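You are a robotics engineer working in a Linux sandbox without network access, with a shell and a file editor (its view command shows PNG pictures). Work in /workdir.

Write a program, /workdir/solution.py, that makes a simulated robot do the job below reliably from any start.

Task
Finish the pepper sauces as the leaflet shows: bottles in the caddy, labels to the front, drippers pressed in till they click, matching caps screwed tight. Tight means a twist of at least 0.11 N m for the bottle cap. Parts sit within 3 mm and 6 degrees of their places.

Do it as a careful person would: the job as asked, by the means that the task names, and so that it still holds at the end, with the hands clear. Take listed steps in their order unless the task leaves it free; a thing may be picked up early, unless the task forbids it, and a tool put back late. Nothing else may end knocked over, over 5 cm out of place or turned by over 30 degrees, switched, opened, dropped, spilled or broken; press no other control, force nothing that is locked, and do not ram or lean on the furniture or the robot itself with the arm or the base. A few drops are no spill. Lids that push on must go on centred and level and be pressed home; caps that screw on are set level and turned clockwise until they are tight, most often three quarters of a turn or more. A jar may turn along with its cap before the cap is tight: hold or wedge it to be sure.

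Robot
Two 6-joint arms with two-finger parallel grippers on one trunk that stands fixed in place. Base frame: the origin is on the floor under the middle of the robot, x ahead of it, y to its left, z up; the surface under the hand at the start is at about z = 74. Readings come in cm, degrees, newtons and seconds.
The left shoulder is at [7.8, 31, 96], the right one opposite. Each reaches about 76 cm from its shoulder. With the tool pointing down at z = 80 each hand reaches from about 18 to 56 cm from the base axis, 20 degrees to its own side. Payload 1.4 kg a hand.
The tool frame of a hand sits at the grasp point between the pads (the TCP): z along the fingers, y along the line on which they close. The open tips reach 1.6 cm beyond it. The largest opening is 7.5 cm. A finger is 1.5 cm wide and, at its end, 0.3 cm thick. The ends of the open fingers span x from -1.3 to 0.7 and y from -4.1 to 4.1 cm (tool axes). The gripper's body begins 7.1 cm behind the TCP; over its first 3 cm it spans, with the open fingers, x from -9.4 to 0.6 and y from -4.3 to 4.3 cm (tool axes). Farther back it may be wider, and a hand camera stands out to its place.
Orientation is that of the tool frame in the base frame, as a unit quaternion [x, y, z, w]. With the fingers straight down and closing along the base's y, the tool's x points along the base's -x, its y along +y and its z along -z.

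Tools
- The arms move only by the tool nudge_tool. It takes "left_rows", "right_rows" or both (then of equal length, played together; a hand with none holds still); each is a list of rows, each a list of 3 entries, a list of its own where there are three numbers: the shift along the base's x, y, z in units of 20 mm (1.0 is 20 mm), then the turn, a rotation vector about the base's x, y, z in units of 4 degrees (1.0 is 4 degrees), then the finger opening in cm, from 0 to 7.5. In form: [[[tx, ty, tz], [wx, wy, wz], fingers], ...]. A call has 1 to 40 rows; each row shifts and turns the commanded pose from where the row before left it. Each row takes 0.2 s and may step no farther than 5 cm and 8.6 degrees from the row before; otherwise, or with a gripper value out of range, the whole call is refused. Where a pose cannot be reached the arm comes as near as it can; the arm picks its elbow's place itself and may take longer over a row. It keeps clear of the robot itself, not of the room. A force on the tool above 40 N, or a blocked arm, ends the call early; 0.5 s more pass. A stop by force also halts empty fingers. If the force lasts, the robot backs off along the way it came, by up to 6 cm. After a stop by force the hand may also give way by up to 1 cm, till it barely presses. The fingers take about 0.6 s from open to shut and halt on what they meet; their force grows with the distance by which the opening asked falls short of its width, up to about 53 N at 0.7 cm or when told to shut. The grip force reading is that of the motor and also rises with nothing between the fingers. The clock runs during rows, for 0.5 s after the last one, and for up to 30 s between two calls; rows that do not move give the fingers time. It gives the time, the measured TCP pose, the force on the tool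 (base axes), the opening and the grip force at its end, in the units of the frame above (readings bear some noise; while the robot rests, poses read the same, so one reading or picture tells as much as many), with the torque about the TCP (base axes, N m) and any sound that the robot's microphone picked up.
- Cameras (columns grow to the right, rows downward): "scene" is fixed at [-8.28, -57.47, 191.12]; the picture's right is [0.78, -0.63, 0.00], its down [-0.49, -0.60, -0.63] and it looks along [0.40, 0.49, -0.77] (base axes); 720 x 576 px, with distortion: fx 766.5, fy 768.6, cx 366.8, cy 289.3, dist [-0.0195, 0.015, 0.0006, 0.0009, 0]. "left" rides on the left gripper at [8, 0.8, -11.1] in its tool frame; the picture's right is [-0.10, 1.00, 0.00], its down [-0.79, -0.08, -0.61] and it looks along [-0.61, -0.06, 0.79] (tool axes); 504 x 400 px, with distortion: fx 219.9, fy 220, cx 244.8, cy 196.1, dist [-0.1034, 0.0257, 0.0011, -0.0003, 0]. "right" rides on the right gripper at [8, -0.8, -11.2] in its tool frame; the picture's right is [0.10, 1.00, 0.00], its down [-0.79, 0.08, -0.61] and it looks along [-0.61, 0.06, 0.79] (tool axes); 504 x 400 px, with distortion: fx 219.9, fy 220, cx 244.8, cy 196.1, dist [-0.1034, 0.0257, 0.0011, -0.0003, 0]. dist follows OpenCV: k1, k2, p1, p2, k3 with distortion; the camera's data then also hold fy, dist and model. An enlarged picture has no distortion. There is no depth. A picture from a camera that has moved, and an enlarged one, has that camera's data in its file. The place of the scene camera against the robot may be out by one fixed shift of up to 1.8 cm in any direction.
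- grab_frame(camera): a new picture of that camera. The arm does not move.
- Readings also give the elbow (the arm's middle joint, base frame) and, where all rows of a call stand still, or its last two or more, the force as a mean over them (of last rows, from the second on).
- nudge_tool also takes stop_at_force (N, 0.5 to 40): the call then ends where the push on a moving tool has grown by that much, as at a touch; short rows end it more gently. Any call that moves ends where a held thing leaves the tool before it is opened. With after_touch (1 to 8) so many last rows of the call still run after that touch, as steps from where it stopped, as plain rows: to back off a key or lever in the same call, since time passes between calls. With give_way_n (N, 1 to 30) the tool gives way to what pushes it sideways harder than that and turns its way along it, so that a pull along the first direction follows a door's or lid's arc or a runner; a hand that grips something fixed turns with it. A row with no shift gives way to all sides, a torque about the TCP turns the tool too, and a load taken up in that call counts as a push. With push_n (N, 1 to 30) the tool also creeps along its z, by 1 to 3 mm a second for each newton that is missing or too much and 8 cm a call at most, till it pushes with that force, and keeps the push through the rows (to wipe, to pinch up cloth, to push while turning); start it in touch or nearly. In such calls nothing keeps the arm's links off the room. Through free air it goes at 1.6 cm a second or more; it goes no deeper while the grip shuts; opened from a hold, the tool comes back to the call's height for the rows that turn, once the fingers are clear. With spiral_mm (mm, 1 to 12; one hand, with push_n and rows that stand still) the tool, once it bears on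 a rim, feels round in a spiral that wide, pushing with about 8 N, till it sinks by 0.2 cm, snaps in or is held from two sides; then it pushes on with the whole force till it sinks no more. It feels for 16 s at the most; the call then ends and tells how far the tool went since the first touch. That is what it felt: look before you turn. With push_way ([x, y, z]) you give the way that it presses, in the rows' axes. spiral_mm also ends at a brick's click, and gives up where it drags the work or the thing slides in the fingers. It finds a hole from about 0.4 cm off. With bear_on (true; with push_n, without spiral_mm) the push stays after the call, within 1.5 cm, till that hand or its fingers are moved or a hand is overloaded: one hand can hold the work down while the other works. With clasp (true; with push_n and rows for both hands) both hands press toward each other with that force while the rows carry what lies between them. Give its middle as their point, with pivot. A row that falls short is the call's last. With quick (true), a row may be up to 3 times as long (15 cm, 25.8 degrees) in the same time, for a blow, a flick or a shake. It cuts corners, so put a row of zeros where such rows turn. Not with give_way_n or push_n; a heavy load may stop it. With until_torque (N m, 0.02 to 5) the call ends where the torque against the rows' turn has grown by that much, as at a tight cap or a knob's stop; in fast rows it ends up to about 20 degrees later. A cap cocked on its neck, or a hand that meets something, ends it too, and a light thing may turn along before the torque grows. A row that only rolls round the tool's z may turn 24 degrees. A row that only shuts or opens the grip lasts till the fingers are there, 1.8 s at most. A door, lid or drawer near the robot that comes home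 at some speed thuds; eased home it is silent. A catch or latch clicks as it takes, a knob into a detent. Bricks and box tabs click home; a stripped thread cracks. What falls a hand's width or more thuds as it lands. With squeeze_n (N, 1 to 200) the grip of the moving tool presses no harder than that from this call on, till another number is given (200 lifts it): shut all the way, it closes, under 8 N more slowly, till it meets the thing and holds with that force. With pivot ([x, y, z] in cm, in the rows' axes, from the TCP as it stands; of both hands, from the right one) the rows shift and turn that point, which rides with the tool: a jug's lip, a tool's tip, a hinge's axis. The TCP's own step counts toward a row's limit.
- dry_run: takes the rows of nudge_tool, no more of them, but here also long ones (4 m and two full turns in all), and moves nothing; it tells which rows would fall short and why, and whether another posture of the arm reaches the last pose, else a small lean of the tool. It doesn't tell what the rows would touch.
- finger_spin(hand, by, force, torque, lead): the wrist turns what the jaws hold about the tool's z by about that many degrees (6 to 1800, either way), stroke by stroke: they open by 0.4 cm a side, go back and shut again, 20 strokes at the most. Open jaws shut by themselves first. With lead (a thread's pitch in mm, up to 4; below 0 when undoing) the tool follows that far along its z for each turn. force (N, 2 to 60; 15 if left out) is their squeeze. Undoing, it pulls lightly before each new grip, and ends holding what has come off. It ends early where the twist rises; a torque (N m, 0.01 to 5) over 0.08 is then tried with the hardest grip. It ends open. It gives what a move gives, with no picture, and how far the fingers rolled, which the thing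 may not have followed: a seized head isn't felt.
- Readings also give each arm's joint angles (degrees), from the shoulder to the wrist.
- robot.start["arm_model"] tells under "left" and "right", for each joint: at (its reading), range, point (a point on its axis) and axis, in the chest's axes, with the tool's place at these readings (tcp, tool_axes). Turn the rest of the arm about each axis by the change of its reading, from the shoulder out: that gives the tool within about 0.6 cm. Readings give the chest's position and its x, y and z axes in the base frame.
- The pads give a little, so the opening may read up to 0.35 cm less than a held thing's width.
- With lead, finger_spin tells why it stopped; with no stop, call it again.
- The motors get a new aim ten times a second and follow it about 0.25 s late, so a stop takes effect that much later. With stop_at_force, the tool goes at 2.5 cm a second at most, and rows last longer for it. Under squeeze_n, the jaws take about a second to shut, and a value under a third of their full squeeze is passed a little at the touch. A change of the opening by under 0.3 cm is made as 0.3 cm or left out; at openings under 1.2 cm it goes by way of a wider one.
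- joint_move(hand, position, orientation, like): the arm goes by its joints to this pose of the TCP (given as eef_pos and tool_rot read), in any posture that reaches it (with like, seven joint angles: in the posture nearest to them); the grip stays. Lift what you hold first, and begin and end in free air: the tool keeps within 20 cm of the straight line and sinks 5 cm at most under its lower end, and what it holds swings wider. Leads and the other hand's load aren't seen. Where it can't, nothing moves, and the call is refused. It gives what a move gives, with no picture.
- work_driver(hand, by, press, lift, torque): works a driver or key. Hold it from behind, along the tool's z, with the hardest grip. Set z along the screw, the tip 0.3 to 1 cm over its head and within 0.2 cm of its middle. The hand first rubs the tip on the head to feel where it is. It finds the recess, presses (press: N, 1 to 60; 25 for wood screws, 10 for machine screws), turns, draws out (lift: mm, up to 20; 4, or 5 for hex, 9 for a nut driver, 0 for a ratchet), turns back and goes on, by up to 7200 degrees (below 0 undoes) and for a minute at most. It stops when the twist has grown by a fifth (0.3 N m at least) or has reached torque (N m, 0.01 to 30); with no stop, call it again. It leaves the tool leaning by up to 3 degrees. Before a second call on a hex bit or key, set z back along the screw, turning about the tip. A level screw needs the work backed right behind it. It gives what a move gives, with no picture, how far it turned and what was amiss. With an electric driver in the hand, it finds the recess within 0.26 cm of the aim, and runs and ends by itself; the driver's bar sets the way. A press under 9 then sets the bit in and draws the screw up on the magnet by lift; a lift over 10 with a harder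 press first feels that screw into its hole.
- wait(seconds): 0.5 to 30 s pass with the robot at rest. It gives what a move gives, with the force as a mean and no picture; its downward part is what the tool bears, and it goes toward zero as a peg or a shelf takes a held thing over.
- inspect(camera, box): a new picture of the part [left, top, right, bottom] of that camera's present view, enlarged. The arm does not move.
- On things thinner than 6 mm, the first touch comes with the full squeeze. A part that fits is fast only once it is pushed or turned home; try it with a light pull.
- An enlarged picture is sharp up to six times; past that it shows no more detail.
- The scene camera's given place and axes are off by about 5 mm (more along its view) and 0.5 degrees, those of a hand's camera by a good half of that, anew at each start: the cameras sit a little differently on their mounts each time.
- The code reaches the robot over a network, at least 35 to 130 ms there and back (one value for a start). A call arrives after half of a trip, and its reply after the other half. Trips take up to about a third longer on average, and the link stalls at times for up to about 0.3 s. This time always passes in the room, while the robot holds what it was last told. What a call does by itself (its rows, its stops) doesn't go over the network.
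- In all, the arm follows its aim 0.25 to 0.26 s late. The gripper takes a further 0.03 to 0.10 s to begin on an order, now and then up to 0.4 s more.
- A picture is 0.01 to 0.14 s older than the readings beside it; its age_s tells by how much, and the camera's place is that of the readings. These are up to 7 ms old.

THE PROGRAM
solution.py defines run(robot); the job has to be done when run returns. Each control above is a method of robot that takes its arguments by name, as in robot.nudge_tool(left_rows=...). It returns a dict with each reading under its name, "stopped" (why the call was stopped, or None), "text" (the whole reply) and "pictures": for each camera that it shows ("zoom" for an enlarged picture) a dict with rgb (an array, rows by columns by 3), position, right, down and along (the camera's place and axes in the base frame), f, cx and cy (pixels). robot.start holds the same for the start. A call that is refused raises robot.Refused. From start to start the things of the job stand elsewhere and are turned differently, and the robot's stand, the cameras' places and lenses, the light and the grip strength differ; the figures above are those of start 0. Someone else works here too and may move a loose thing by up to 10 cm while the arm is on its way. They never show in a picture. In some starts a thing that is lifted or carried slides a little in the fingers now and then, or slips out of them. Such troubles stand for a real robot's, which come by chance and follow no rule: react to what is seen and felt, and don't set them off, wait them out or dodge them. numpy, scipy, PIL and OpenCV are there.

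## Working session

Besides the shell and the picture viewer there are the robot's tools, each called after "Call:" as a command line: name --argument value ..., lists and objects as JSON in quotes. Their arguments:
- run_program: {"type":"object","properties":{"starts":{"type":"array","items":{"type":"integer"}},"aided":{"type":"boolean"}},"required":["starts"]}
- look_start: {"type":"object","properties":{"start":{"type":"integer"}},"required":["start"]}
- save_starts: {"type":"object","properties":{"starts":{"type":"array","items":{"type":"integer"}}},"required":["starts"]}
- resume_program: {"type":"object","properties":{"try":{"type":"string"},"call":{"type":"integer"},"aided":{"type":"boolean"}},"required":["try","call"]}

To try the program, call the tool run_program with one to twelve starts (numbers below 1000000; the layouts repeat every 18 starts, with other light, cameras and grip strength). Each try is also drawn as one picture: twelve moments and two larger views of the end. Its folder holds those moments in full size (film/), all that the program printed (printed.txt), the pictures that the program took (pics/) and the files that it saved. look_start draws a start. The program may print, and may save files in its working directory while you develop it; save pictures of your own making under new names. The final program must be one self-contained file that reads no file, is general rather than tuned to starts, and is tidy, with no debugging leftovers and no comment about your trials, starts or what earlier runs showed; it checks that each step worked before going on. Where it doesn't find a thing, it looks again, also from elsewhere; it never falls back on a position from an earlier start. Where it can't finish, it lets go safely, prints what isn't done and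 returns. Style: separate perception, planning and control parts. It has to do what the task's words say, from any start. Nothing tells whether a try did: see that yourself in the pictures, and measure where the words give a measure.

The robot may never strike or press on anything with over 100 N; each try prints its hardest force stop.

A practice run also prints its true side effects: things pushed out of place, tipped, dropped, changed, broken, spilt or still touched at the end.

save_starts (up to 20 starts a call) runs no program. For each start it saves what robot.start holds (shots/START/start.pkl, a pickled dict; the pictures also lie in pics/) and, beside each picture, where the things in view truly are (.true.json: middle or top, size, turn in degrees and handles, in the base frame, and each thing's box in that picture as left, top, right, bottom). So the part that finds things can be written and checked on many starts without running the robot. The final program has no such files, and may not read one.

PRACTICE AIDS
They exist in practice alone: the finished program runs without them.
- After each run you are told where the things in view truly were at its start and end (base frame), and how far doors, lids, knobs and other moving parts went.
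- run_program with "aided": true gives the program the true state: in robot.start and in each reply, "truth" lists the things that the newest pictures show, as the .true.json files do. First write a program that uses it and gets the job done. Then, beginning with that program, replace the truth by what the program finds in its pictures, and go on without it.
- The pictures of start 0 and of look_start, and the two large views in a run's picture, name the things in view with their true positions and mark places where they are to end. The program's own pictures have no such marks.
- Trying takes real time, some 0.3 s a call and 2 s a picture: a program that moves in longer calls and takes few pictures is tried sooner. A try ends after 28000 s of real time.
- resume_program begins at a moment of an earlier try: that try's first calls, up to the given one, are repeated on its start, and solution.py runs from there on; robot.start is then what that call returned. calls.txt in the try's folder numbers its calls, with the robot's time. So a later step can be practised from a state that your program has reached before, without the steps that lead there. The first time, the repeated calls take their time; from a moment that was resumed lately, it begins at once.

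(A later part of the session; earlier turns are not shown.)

View /workdir/pics/m0.png

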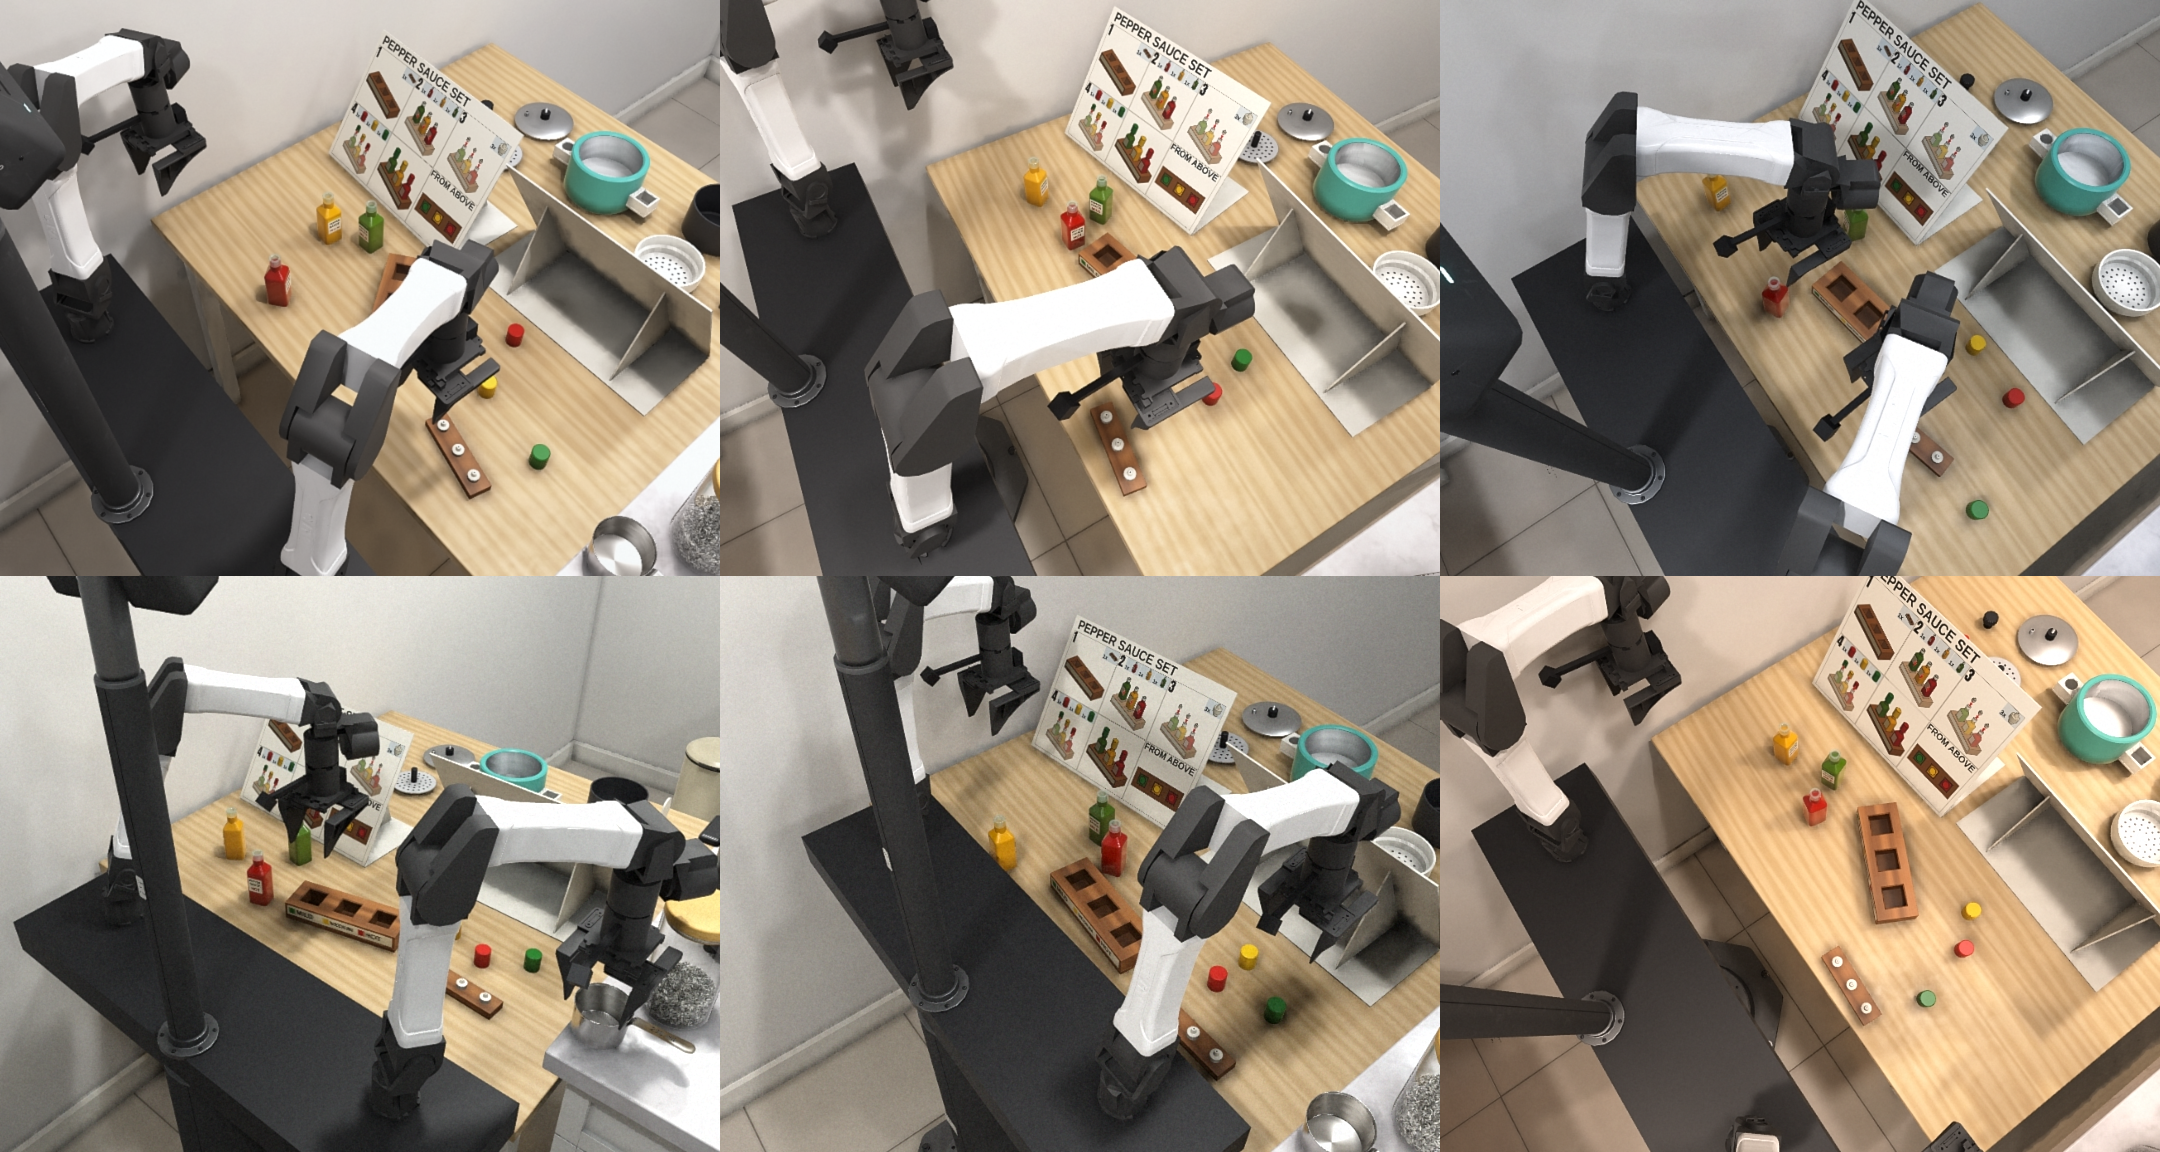

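View /workdir/pics/m1.png

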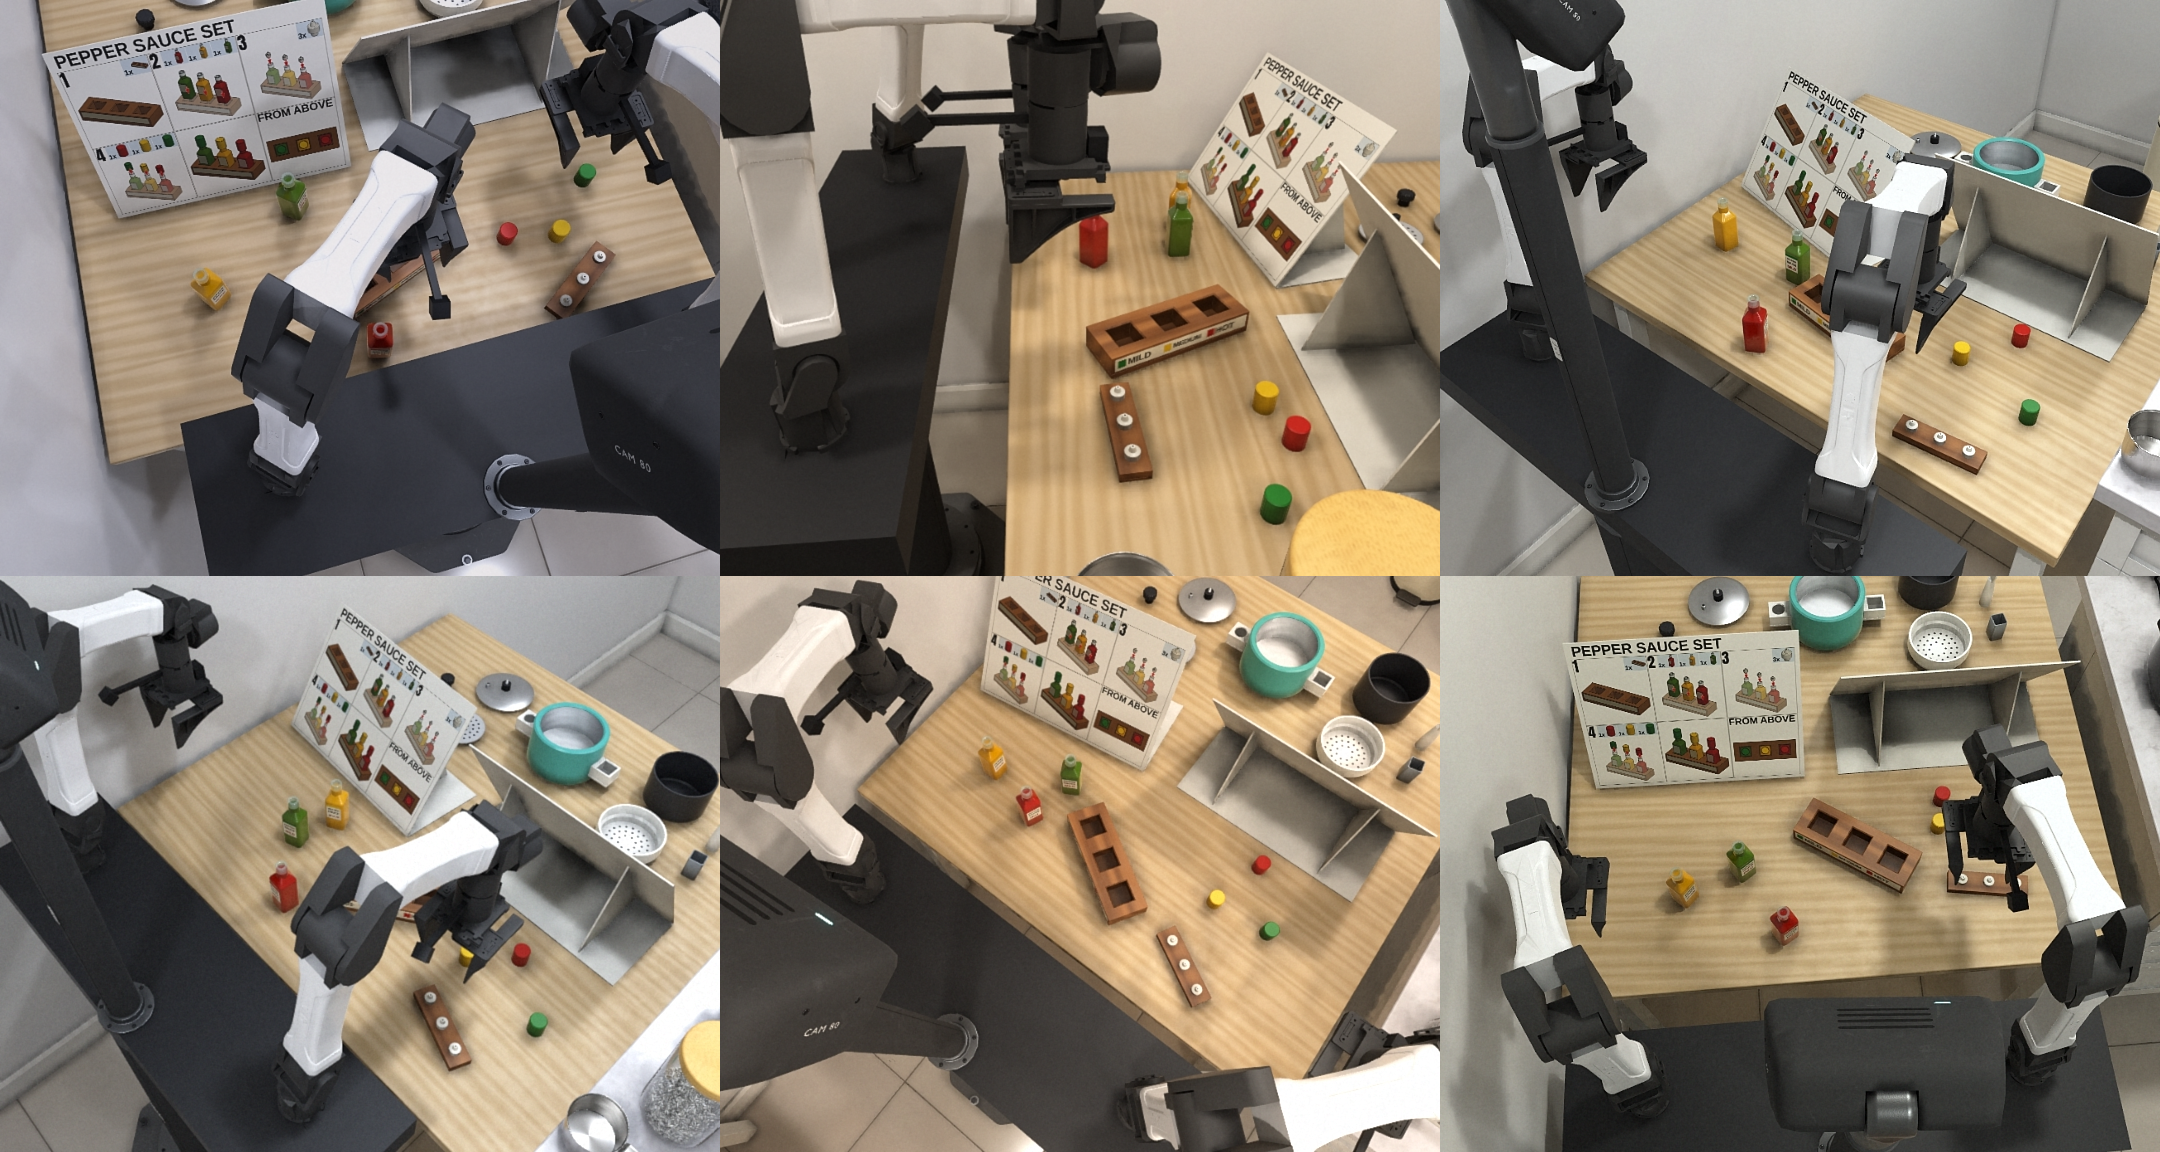

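View /workdir/pics/m2.png

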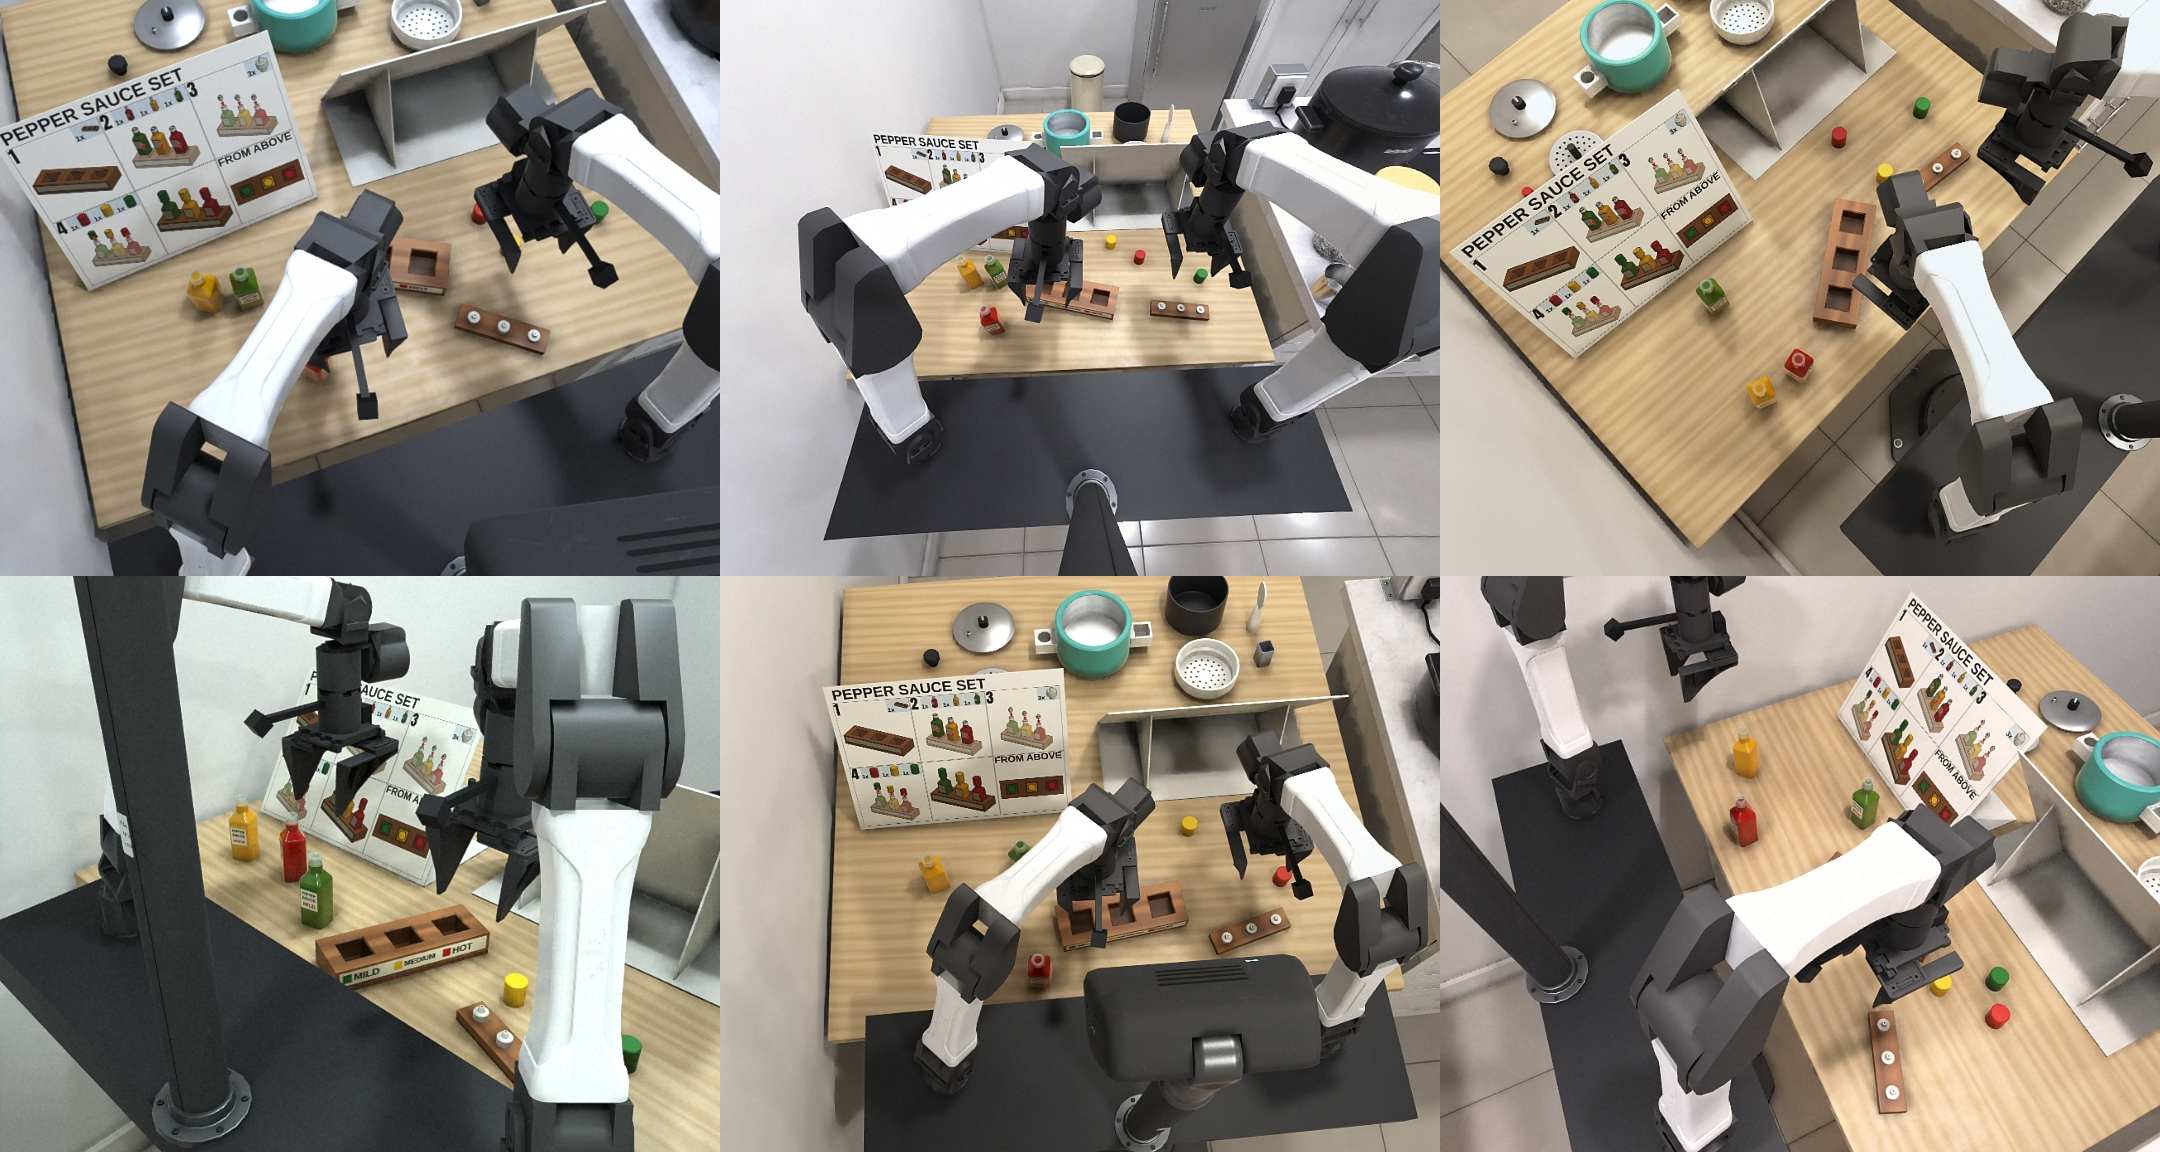

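```bash
cd /workdir; cat > solution.py <<'EOF'
import numpy as np
from PIL import Image
def run(robot):
    print([a for a in dir(robot) if not a.startswith('_')])
    print(robot.start.get('truth'))
    boxes={'leaf':[465,50,680,290],'caddy':[355,270,540,390],'rest':[360,370,460,490],'caps':[520,370,610,460],'bott':[345,160,485,280],'drip':[380,375,430,435]}
    for k,b in boxes.items():
        r=robot.inspect(camera='scene',box=b)
        p=r['pictures']['zoom']
        print(k,{a:(v if a!='rgb' else v.shape) for a,v in p.items()}, r['text'], list(r.keys()))
        Image.fromarray(p['rgb']).save(f'z_{k}.png')
EOF
```

```text
(no output)
```

Call:
run_program --starts '[7]' --aided true

```text
start 7: the program ran to its end; ended at 2 s after 6 calls; force stops 0; side effects: none; picture: runs/002_start7/film.png
truly, at the start (base frame, cm): sauce caddy middle [48.8, -4.9, 76.0], turned 22.0 degrees; pepper sauce bottle middle [55.1, 19.3, 79.9], turned 91.0 degrees; pepper sauce bottle middle [56.7, 27.0, 79.9], turned 74.0 degrees; pepper sauce bottle middle [39.6, 17.3, 79.9], turned -137.0 degrees; dripper middle [39.6, -17.8, 76.0], turned -87.0 degrees; bottle cap middle [55.2, -35.9, 75.7], turned -104.0 degrees; dripper middle [39.9, -22.8, 76.0], turned -87.0 degrees; bottle cap middle [59.1, -19.8, 75.7], turned -162.0 degrees; dripper middle [40.2, -27.8, 76.0], turned -87.0 degrees; bottle cap middle [61.0, -26.2, 75.7], turned -112.0 degrees; dripper rest middle [39.9, -22.8, 74.8], turned -87.0 degrees; measuring cup middle [35.0, -61.0, 93.6], turned -90.0 degrees
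truly, at the end (base frame, cm): sauce caddy middle [48.8, -4.9, 76.0], turned 22.0 degrees; pepper sauce bottle middle [55.1, 19.3, 79.9], turned 91.0 degrees; pepper sauce bottle middle [56.7, 27.0, 79.9], turned 74.0 degrees; pepper sauce bottle middle [39.6, 17.3, 79.9], turned -137.0 degrees; dripper middle [39.6, -17.8, 76.0], turned -87.0 degrees; bottle cap middle [55.2, -35.9, 75.7], turned -104.0 degrees; dripper middle [39.9, -22.8, 76.0], turned -87.0 degrees; bottle cap middle [59.1, -19.8, 75.7], turned -162.0 degrees; dripper middle [40.2, -27.8, 76.0], turned -87.0 degrees; bottle cap middle [61.0, -26.2, 75.7], turned -112.0 degrees; dripper rest middle [39.9, -22.8, 74.8], turned -87.0 degrees; measuring cup middle [35.0, -61.0, 93.6], turned -90.0 degrees
': [16.5, 7.8, 5.2], 'yaw': -90.0, 'tilt': 0, 'foot_top_z': [91.0, 96.2], 'handles': [[35.0, -65.9, 96.0]]}]
leaf {'position': array([ 32.07, -76.76, 137.63]), 'right': array([ 0.9958, -0.0911,  0.    ]), 'down': array([-0.0535, -0.5847, -0.8095]), 'along': array([ 0.0737,  0.8061, -0.5871]), 'f': 1533.1, 'cx': -136.2, 'cy': 576.9, 'age_s': 0.047, 'rgb': (579, 720, 3)} 2.40 times; it has an f, cx and cy of its own ['stopped', 'text', '2.40 times; it has an f, cx and cy of its own', 'truth', 'pictures']
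caddy {'position': array([ 32.07, -76.76, 137.63]), 'right': array([ 0.9958, -0.0911,  0.    ]), 'down': array([-0.0535, -0.5847, -0.8095]), 'along': array([ 0.0737,  0.8061, -0.5871]), 'f': 2479.5, 'cx': 46.0, 'cy': 131.4, 'age_s': 0.025, 'rgb': (579, 720, 3)} 3.89 times; it has an f, cx and cy of its own ['stopped', 'text', '3.89 times; it has an f, cx and cy of its own', 'truth', 'pictures']
rest {'position': array([ 32.07, -76.76, 137.63]), 'right': array([ 0.9958, -0.0911,  0.    ]), 'down': array([-0.0535, -0.5847, -0.8095]), 'along': array([ 0.0737,  0.8061, -0.5871]), 'f': 3076.9, 'cx': 151.5, 'cy': -388.6, 'age_s': 0.023, 'rgb': (579, 720, 3)} 4.82 times; it has an f, cx and cy of its own ['stopped', 'text', '4.82 times; it has an f, cx and cy of its own', 'truth', 'pictures']
caps {'position': array([ 32.07, -76.76, 137.63]), 'right': array([ 0.9958, -0.0911,  0.    ]), 'down': array([-0.0535, -0.5847, -0.8095]), 'along': array([ 0.0737,  0.8061, -0.5871]), 'f': 4096.8, 'cx': -915.3, 'cy': -517.4, 'age_s': 0.04, 'rgb': (579, 720, 3)} 6.42 times; it has an f, cx and cy of its own ['stopped', 'text', '6.42 times; it has an f, cx and cy of its own', 'truth', 'pictures']
bott {'position': array([ 32.07, -76.76, 137.63]), 'right': array([ 0.9958, -0.0911,  0.    ]), 'down': array([-0.0535, -0.5847, -0.8095]), 'along': array([ 0.0737,  0.8061, -0.5871]), 'f': 3079.0, 'cx': 126.9, 'cy': 623.3, 'age_s': 0.025, 'rgb': (579, 720, 3)} 4.83 times; it has an f, cx and cy of its own ['stopped', 'text', '4.83 times; it has an f, cx and cy of its own', 'truth', 'pictures']
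drip {'position': array([ 32.07, -76.76, 137.63]), 'right': array([ 0.9958, -0.0911,  0.    ]), 'down': array([-0.0535, -0.5847, -0.8095]), 'along': array([ 0.0737,  0.8061, -0.5871]), 'f': 6162.3, 'cx': -9.1, 'cy': -826.2, 'age_s': 0.022, 'rgb': (579, 720, 3)} 9.66 times; it has an f, cx and cy of its own ['stopped', 'text', '9.66 times; it has an f, cx and cy of its own', 'truth', 'pictures']
```

```bash
cd /workdir; ls -R runs/002_start7 | head -60; cat runs/002_start7/calls.txt; head -c 600 runs/002_start7/printed.txt; python3 -c "
import numpy as np,glob
from PIL import Image
fs=[glob.glob(f'runs/002_start7/**/z_{k}.png',recursive=True)[0] for k in ['leaf','caddy','rest','caps','bott','drip']]
ims=[np.array(Image.open(f).convert('RGB')) for f in fs]
Image.fromarray(np.vstack([np.hstack(ims[:3]),np.hstack(ims[3:])])).save('pics/z.png')
"
```

```text
runs/002_start7:
calls.txt
film
film.png
pics
printed.txt
solution.py
z_bott.png
z_caddy.png
z_caps.png
z_drip.png
z_leaf.png
z_rest.png

runs/002_start7/film:
00_0s.png
01_0s.png
02_0s.png
03_0s.png
04_0s.png
05_0s.png
06_2s.png
07_2s.png
08_2s.png
09_2s.png
10_2s.png
11_2s.png

runs/002_start7/pics:
000_left.json
000_left.png
000_right.json
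000_right.png
000_scene.json
000_scene.png
001_zoom.json
001_zoom.png
002_zoom.json
002_zoom.png
003_zoom.json
003_zoom.png
004_zoom.json
004_zoom.png
005_zoom.json
005_zoom.png
006_zoom.json
006_zoom.png
1 0.1 s inspect
2 0.4 s inspect
3 0.7 s inspect
4 1.0 s inspect
5 1.4 s inspect
6 1.7 s inspect
['Refused', 'start']
[{'name': 'sauce caddy', 'centre': [48.8, -4.9, 76.0], 'size': [23.6, 8.0, 4.0], 'yaw': 22.0, 'tilt': 0, 'foot_top_z': [74.0, 78.0]}, {'name': 'pepper sauce bottle', 'centre': [55.1, 19.3, 79.9], 'size': [4.0, 4.0, 11.8], 'yaw': 91.0, 'tilt': 0, 'foot_top_z': [74.0, 85.8]}, {'name': 'pepper sauce bottle', 'centre': [56.7, 27.0, 79.9], 'size': [4.0, 4.0, 11.8], 'yaw': 74.0, 'tilt': 0, 'foot_top_z': [74.0, 85.8]}, {'name': 'pepper sauce bottle', 'centre': [39.6, 17.3, 79.9], 'size': [4.0, 4.0, 11.8], 'yaw': -137.0, 'tilt': 0, 'foot_top_z': [74.0, 85.8]}, {'name': 'dripper', 
```

View /workdir/pics/z.png

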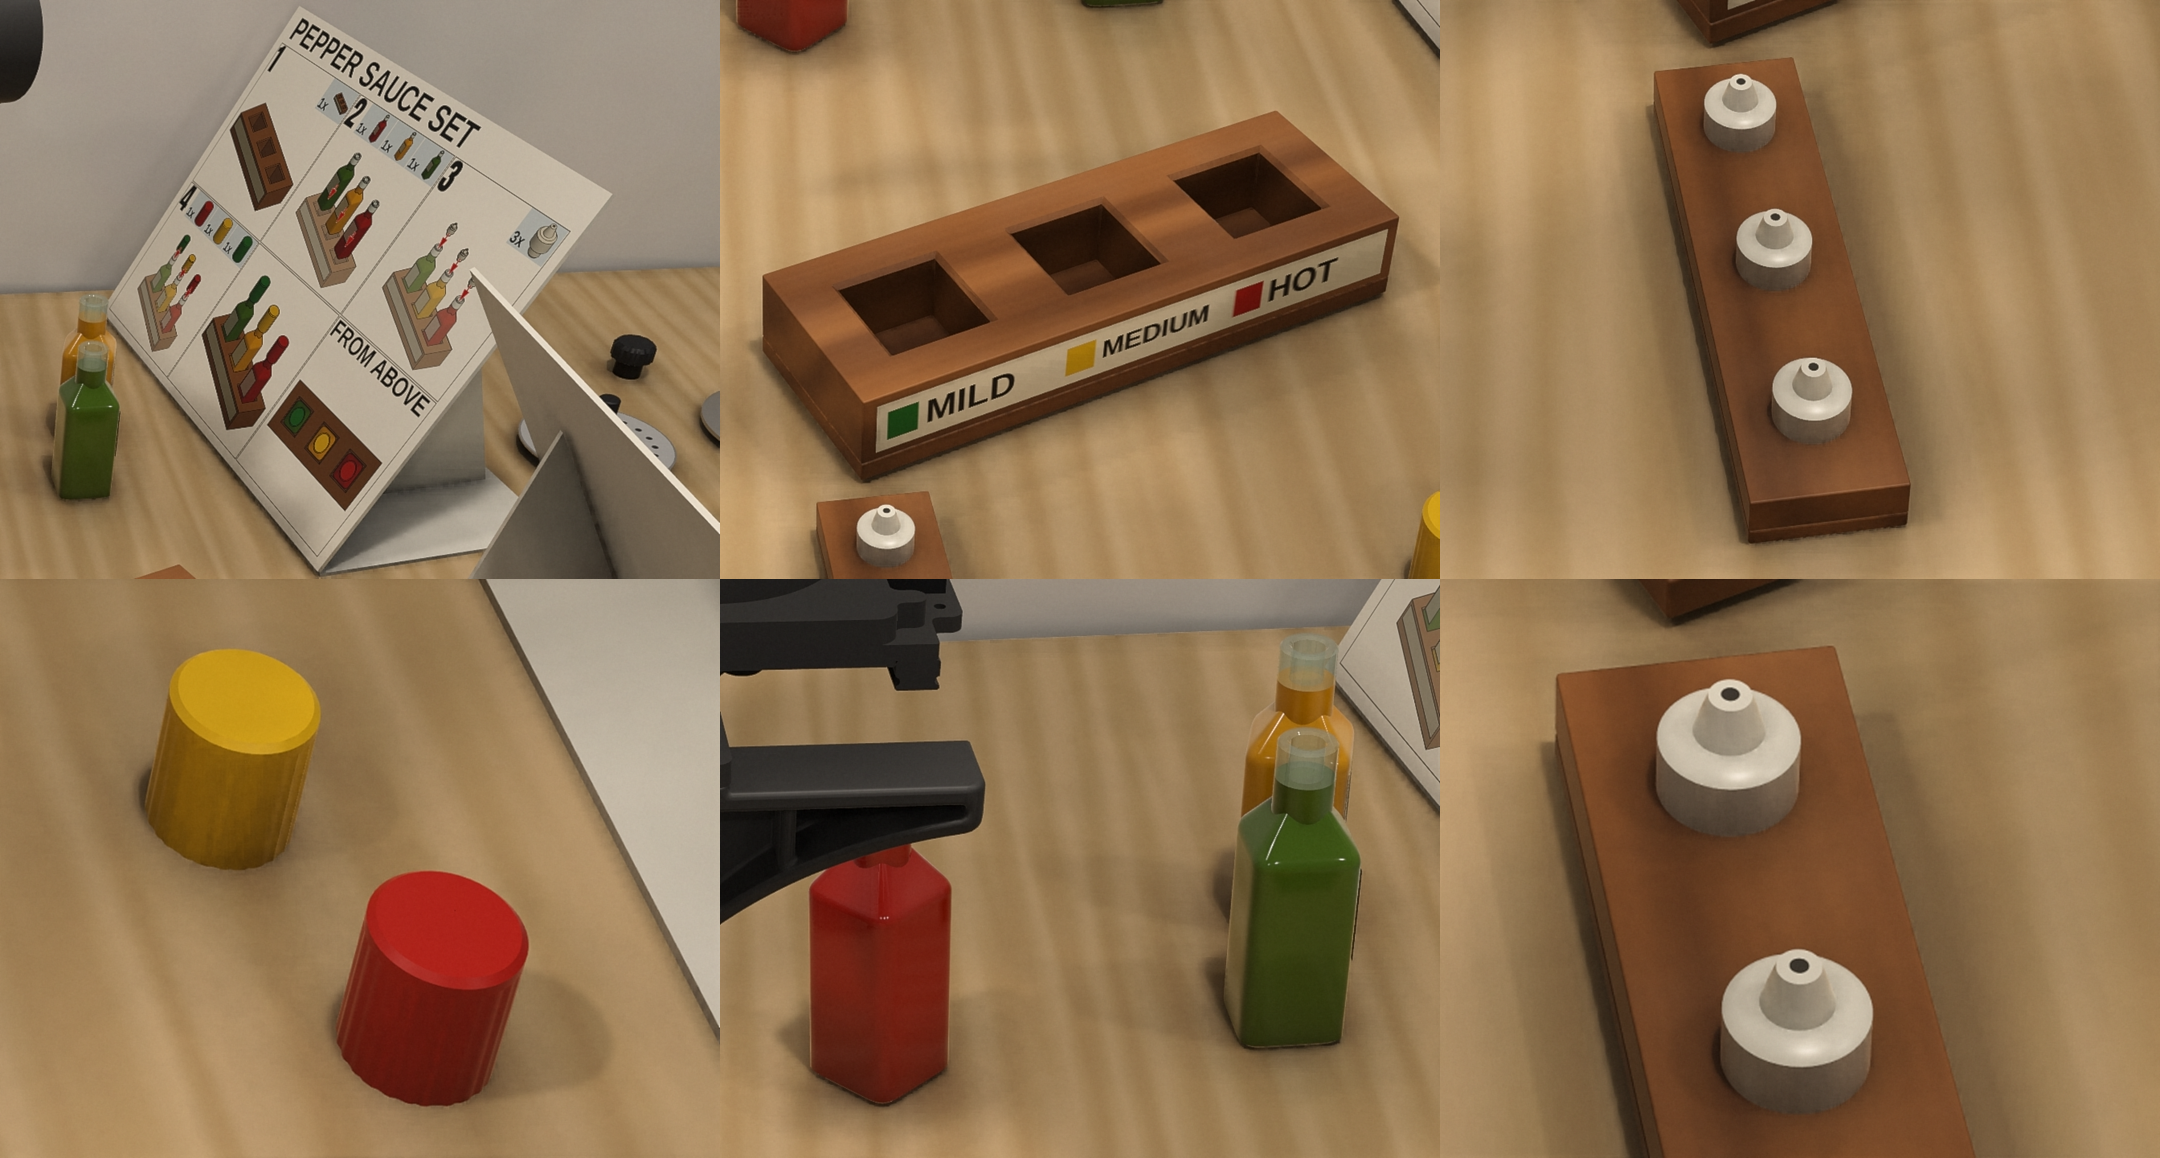

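View /workdir/runs/002_start7/film.png

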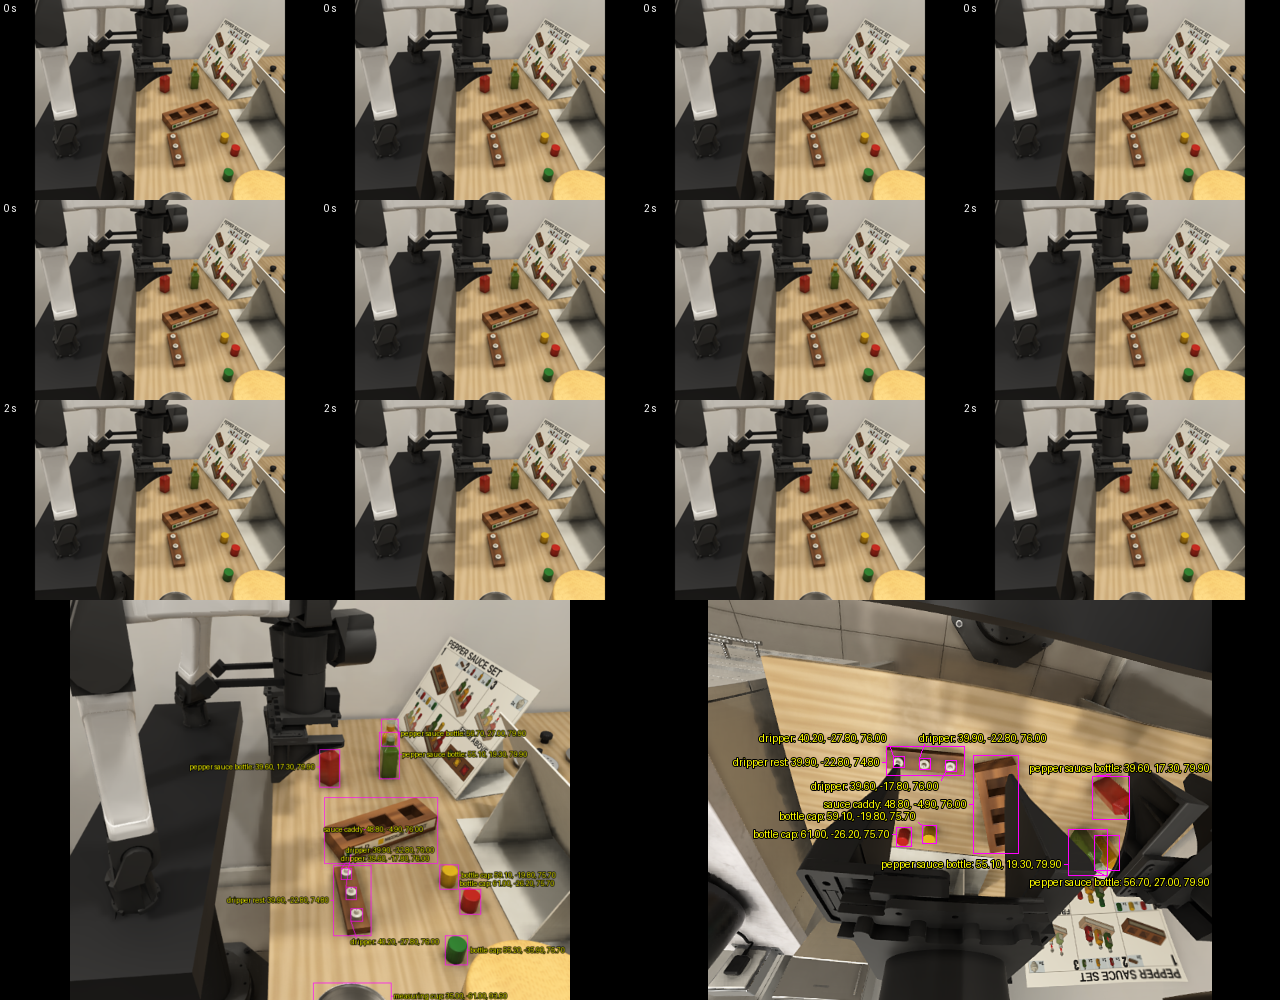

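```bash
mkdir -p /workdir/dev; cd /workdir/dev; cat > kin.py <<'EOF'
import numpy as np
from scipy.spatial.transform import Rotation as Rot
def rv(v): return Rot.from_rotvec(v).as_matrix()
def Rz(a): return rv([0,0,np.radians(a)])
def Ry(a): return rv([0,np.radians(a),0])
def Rx(a): return rv([np.radians(a),0,0])
DOWN=np.diag([-1.,1,-1])
def tool_rot(heading,tilt): return Rz(heading)@Ry(-tilt)@DOWN
class Chain:
    def __init__(s,m,chest):
        k=[0,1,3,4,5,6]
        s.q0=np.array(m['at'])[k]; s.rng=np.array(m['range'])[k]
        s.pt=np.array(m['point'])[k]+chest; s.ax=np.array(m['axis'])[k]
        s.ax/=np.linalg.norm(s.ax,axis=1)[:,None]
        s.tcp=np.array(m['tcp'])+chest; s.R0=Rot.from_matrix(np.array(m['tool_axes']).T).as_matrix()
    def fk(s,q,jac=False):
        R=np.eye(3);t=np.zeros(3);P=[];A=[]
        Rs=Rot.from_rotvec(s.ax*np.radians(q-s.q0)[:,None]).as_matrix()
        for i in range(6):
            P.append(R@s.pt[i]+t);A.append(R@s.ax[i])
            t=t+R@(s.pt[i]-Rs[i]@s.pt[i]);R=R@Rs[i]
        p=R@s.tcp+t
        if not jac: return p,R@s.R0
        P=np.array(P);A=np.array(A)
        return p,R@s.R0,np.vstack([np.cross(A,p-P).T,A.T]),P
    def ik(s,p,R,q=None):
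        q=(s.q0 if q is None else q).copy()
        for it in range(60):
            pp,RR,J,_=s.fk(q,True)
            e=np.r_[p-pp,20*Rot.from_matrix(R@RR.T).as_rotvec()]
            if np.linalg.norm(e)<0.01: break
            J[3:]*=20
            dq=np.degrees(np.linalg.solve(J.T@J+0.5*np.eye(6),J.T@e))
            dq*=min(1,20/np.abs(dq).max())
            q=np.clip(q+dq,s.rng[:,0],s.rng[:,1])
        return q,np.linalg.norm(e)
    def margin(s,p,R):
        q,e=s.ik(p,R)
        return -e if e>0.05 else min((q-s.rng[:,0]).min(),(s.rng[:,1]-q).min())
EOF
cat > reach.py <<'EOF'
from kin import *
import pickle
d=pickle.load(open('../shots/0/start.pkl','rb'))
c=Chain(d['arm_model']['right'],np.array(d['chest position']))
print(c.fk(c.q0))
for z in [76,82,87,92,97]:
  for tilt in [0,10,20,30,45,60]:
    out=[]
    for h in [0,45,90]:
        ok=[r for r in np.arange(10,78,1.) if c.margin(np.array([6+r,-30,z]),tool_rot(h,tilt))>3]
        out.append((min(ok),max(ok)) if ok else None)
    print(z,tilt,[None if o is None else (int(o[0]),int(o[1])) for o in out])
print(c.ik(np.array([6+44,-30,87]),tool_rot(0,0)))
print(c.ik(np.array([6+58,-30,87]),tool_rot(0,30)))
EOF
python3 reach.py; pip list 2>/dev/null | head -40
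```

```text
(array([ 34.1 , -19.76,  96.9 ]), array([[-0.99997294, -0.00658598, -0.0032785 ],
       [-0.00661426,  0.99994037,  0.00868931],
       [ 0.00322108,  0.00871076, -0.99995687]]))
76 0 [(10, 49), (10, 50), (11, 53)]
76 10 [(11, 53), (11, 53), (11, 53)]
76 20 [(16, 57), (14, 56), (11, 53)]
76 30 [(20, 61), (17, 59), (12, 53)]
76 45 [(26, 67), (19, 63), (27, 51)]
76 60 [(33, 72), (15, 66), None]
82 0 [(10, 48), (10, 49), (10, 52)]
82 10 [(10, 52), (10, 52), (10, 52)]
82 20 [(10, 56), (10, 55), (10, 52)]
82 30 [(15, 61), (10, 58), (12, 51)]
82 45 [(24, 67), (10, 62), (27, 50)]
82 60 [(31, 72), (15, 66), None]
87 0 [(10, 46), (10, 47), (10, 50)]
87 10 [(10, 51), (10, 51), (10, 50)]
87 20 [(10, 55), (10, 54), (10, 50)]
87 30 [(10, 59), (10, 57), (12, 49)]
87 45 [(14, 66), (10, 61), (27, 47)]
87 60 [(28, 71), (15, 66), None]
92 0 [(10, 43), (10, 44), (10, 47)]
92 10 [(10, 49), (10, 48), (10, 47)]
92 20 [(10, 53), (10, 52), (10, 47)]
92 30 [(10, 58), (10, 55), (12, 46)]
92 45 [(11, 65), (11, 60), (27, 43)]
92 60 [(18, 70), (15, 65), None]
97 0 [(10, 38), (10, 39), (11, 42)]
97 10 [(10, 45), (10, 44), (12, 42)]
97 20 [(10, 51), (10, 49), (14, 41)]
97 30 [(10, 56), (10, 53), (17, 39)]
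97 45 [(10, 63), (13, 58), None]
97 60 [(15, 69), (16, 63), None]
(array([-9.37209688e-03,  5.33236816e+01,  5.21057628e+01,  7.45645323e+01,
        9.00015189e+01, -1.10309752e-02]), np.float64(0.0031962971084927147))
(array([-8.63735003e-03,  5.87154532e+01,  4.43506392e+01,  4.69313590e+01,
        8.99980255e+01, -9.35939820e-03]), np.float64(0.0005576334560362041))
```

```bash
cd /workdir; cat > dev/mini.py <<'EOF'
import pickle, time
from PIL import Image
class H:
    def __init__(s,robot,side):
        s.r=robot;s.side=side;s.last=robot.start;s.grip=robot.start[side+'_grip_width'];s.log=[]
    def pose(s): return np.array(s.last[s.side+'_eef_pos']),Rot.from_quat(s.last[s.side+'_tool_rot']).as_matrix()
    def rows(s,dp,dw,grip=None,step=3.0,ang=7.0,extra=0,nmin=1,**kw):
        if grip is not None: s.grip=grip
        n=int(max(nmin,np.ceil(np.linalg.norm(dp)/step),np.ceil(np.linalg.norm(dw)/ang)))
        rows=[[list(map(float,np.array(dp)/n/2)),list(map(float,np.array(dw)/n/4)),float(s.grip)]]*n+[[[0,0,0],[0,0,0],float(s.grip)]]*extra
        t=time.time()
        for i in range(0,len(rows),40):
            s.last=s.r.nudge_tool(**{s.side+'_rows':rows[i:i+40]},**kw)
        s.dt=time.time()-t
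        return s.last
    def goto(s,p,R,n=2,**kw):
        for i in range(n):
            p0,R0=s.pose()
            s.rows(np.array(p)-p0,np.degrees(Rot.from_matrix(R@R0.T).as_rotvec()),**kw)
            p0,R0=s.pose()
            print(s.side,'err',np.round(p0-p,2),np.round(np.degrees(Rot.from_matrix(R0@R.T).as_rotvec()),2),s.last[s.side+'_force'],s.last['stopped'],round(s.dt,2))
    def snap(s,name,box=None,cam=None):
        cam=cam or s.side
        r=s.r.grab_frame(camera=cam) if box is None else s.r.inspect(camera=cam,box=[float(b) for b in box])
        p=r['pictures'][cam if box is None else 'zoom']
        pickle.dump({'pic':p,'read':{k:v for k,v in s.last.items() if k!='pictures'},'truth':r.get('truth'),'side':s.side},open(name+'.pkl','wb'))
        Image.fromarray(p['rgb']).save(name+'.png')
        return r
EOF
cat > dev/e1.py <<'EOF'
def run(robot):
    L=H(robot,'left');Rr=H(robot,'right')
    r=L.rows([0,0,0],[0,0,0]); print(r['text'],list(r.keys()),list(r['pictures'].keys()) if 'pictures' in r else None,L.dt)
    for i in range(2):
        L.rows([0,0,0],[0,0,0]); print(L.pose()[0])
    for ax in range(3):
      for sgn in [1,-1]:
        p0=L.pose()[0]
        out=[]
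        for i in range(6):
            d=np.zeros(3);d[ax]=0.1*sgn
            L.rows(d,[0,0,0]); out.append(np.round(L.pose()[0]-p0,2).tolist())
        print(ax,sgn,out)
    L.goto([30,30,98],tool_rot(0,0),n=3)
    t=time.time(); r=Rr.snap('a0'); print(time.time()-t, r['text'], list(r.keys()))
    Rr.goto([33,-2,90],tool_rot(0,0),n=3); Rr.snap('a1'); Rr.snap('a1z',[120,60,380,260])
    Rr.snap('s1',cam='scene')
    Rr.goto([28.2,-25,81],tool_rot(0,0),n=3); Rr.snap('a2'); Rr.snap('a2z',[160,100,330,240])
    Rr.rows([0,0,0],[0,0,0],grip=2.6,extra=2); Rr.snap('a3'); Rr.snap('a3z',[190,130,310,230])
    Rr.rows([0,0,0],[0,0,0],grip=0,extra=2); Rr.snap('a4'); Rr.snap('a4z',[190,130,310,230]); print(Rr.last['text'])
    L.goto([43.4,32.8,90],tool_rot(0,0),n=3); L.snap('b1'); L.snap('b1z',[160,100,330,260])
EOF
cat dev/kin.py dev/mini.py dev/e1.py > solution.py
```

```text
(no output)
```

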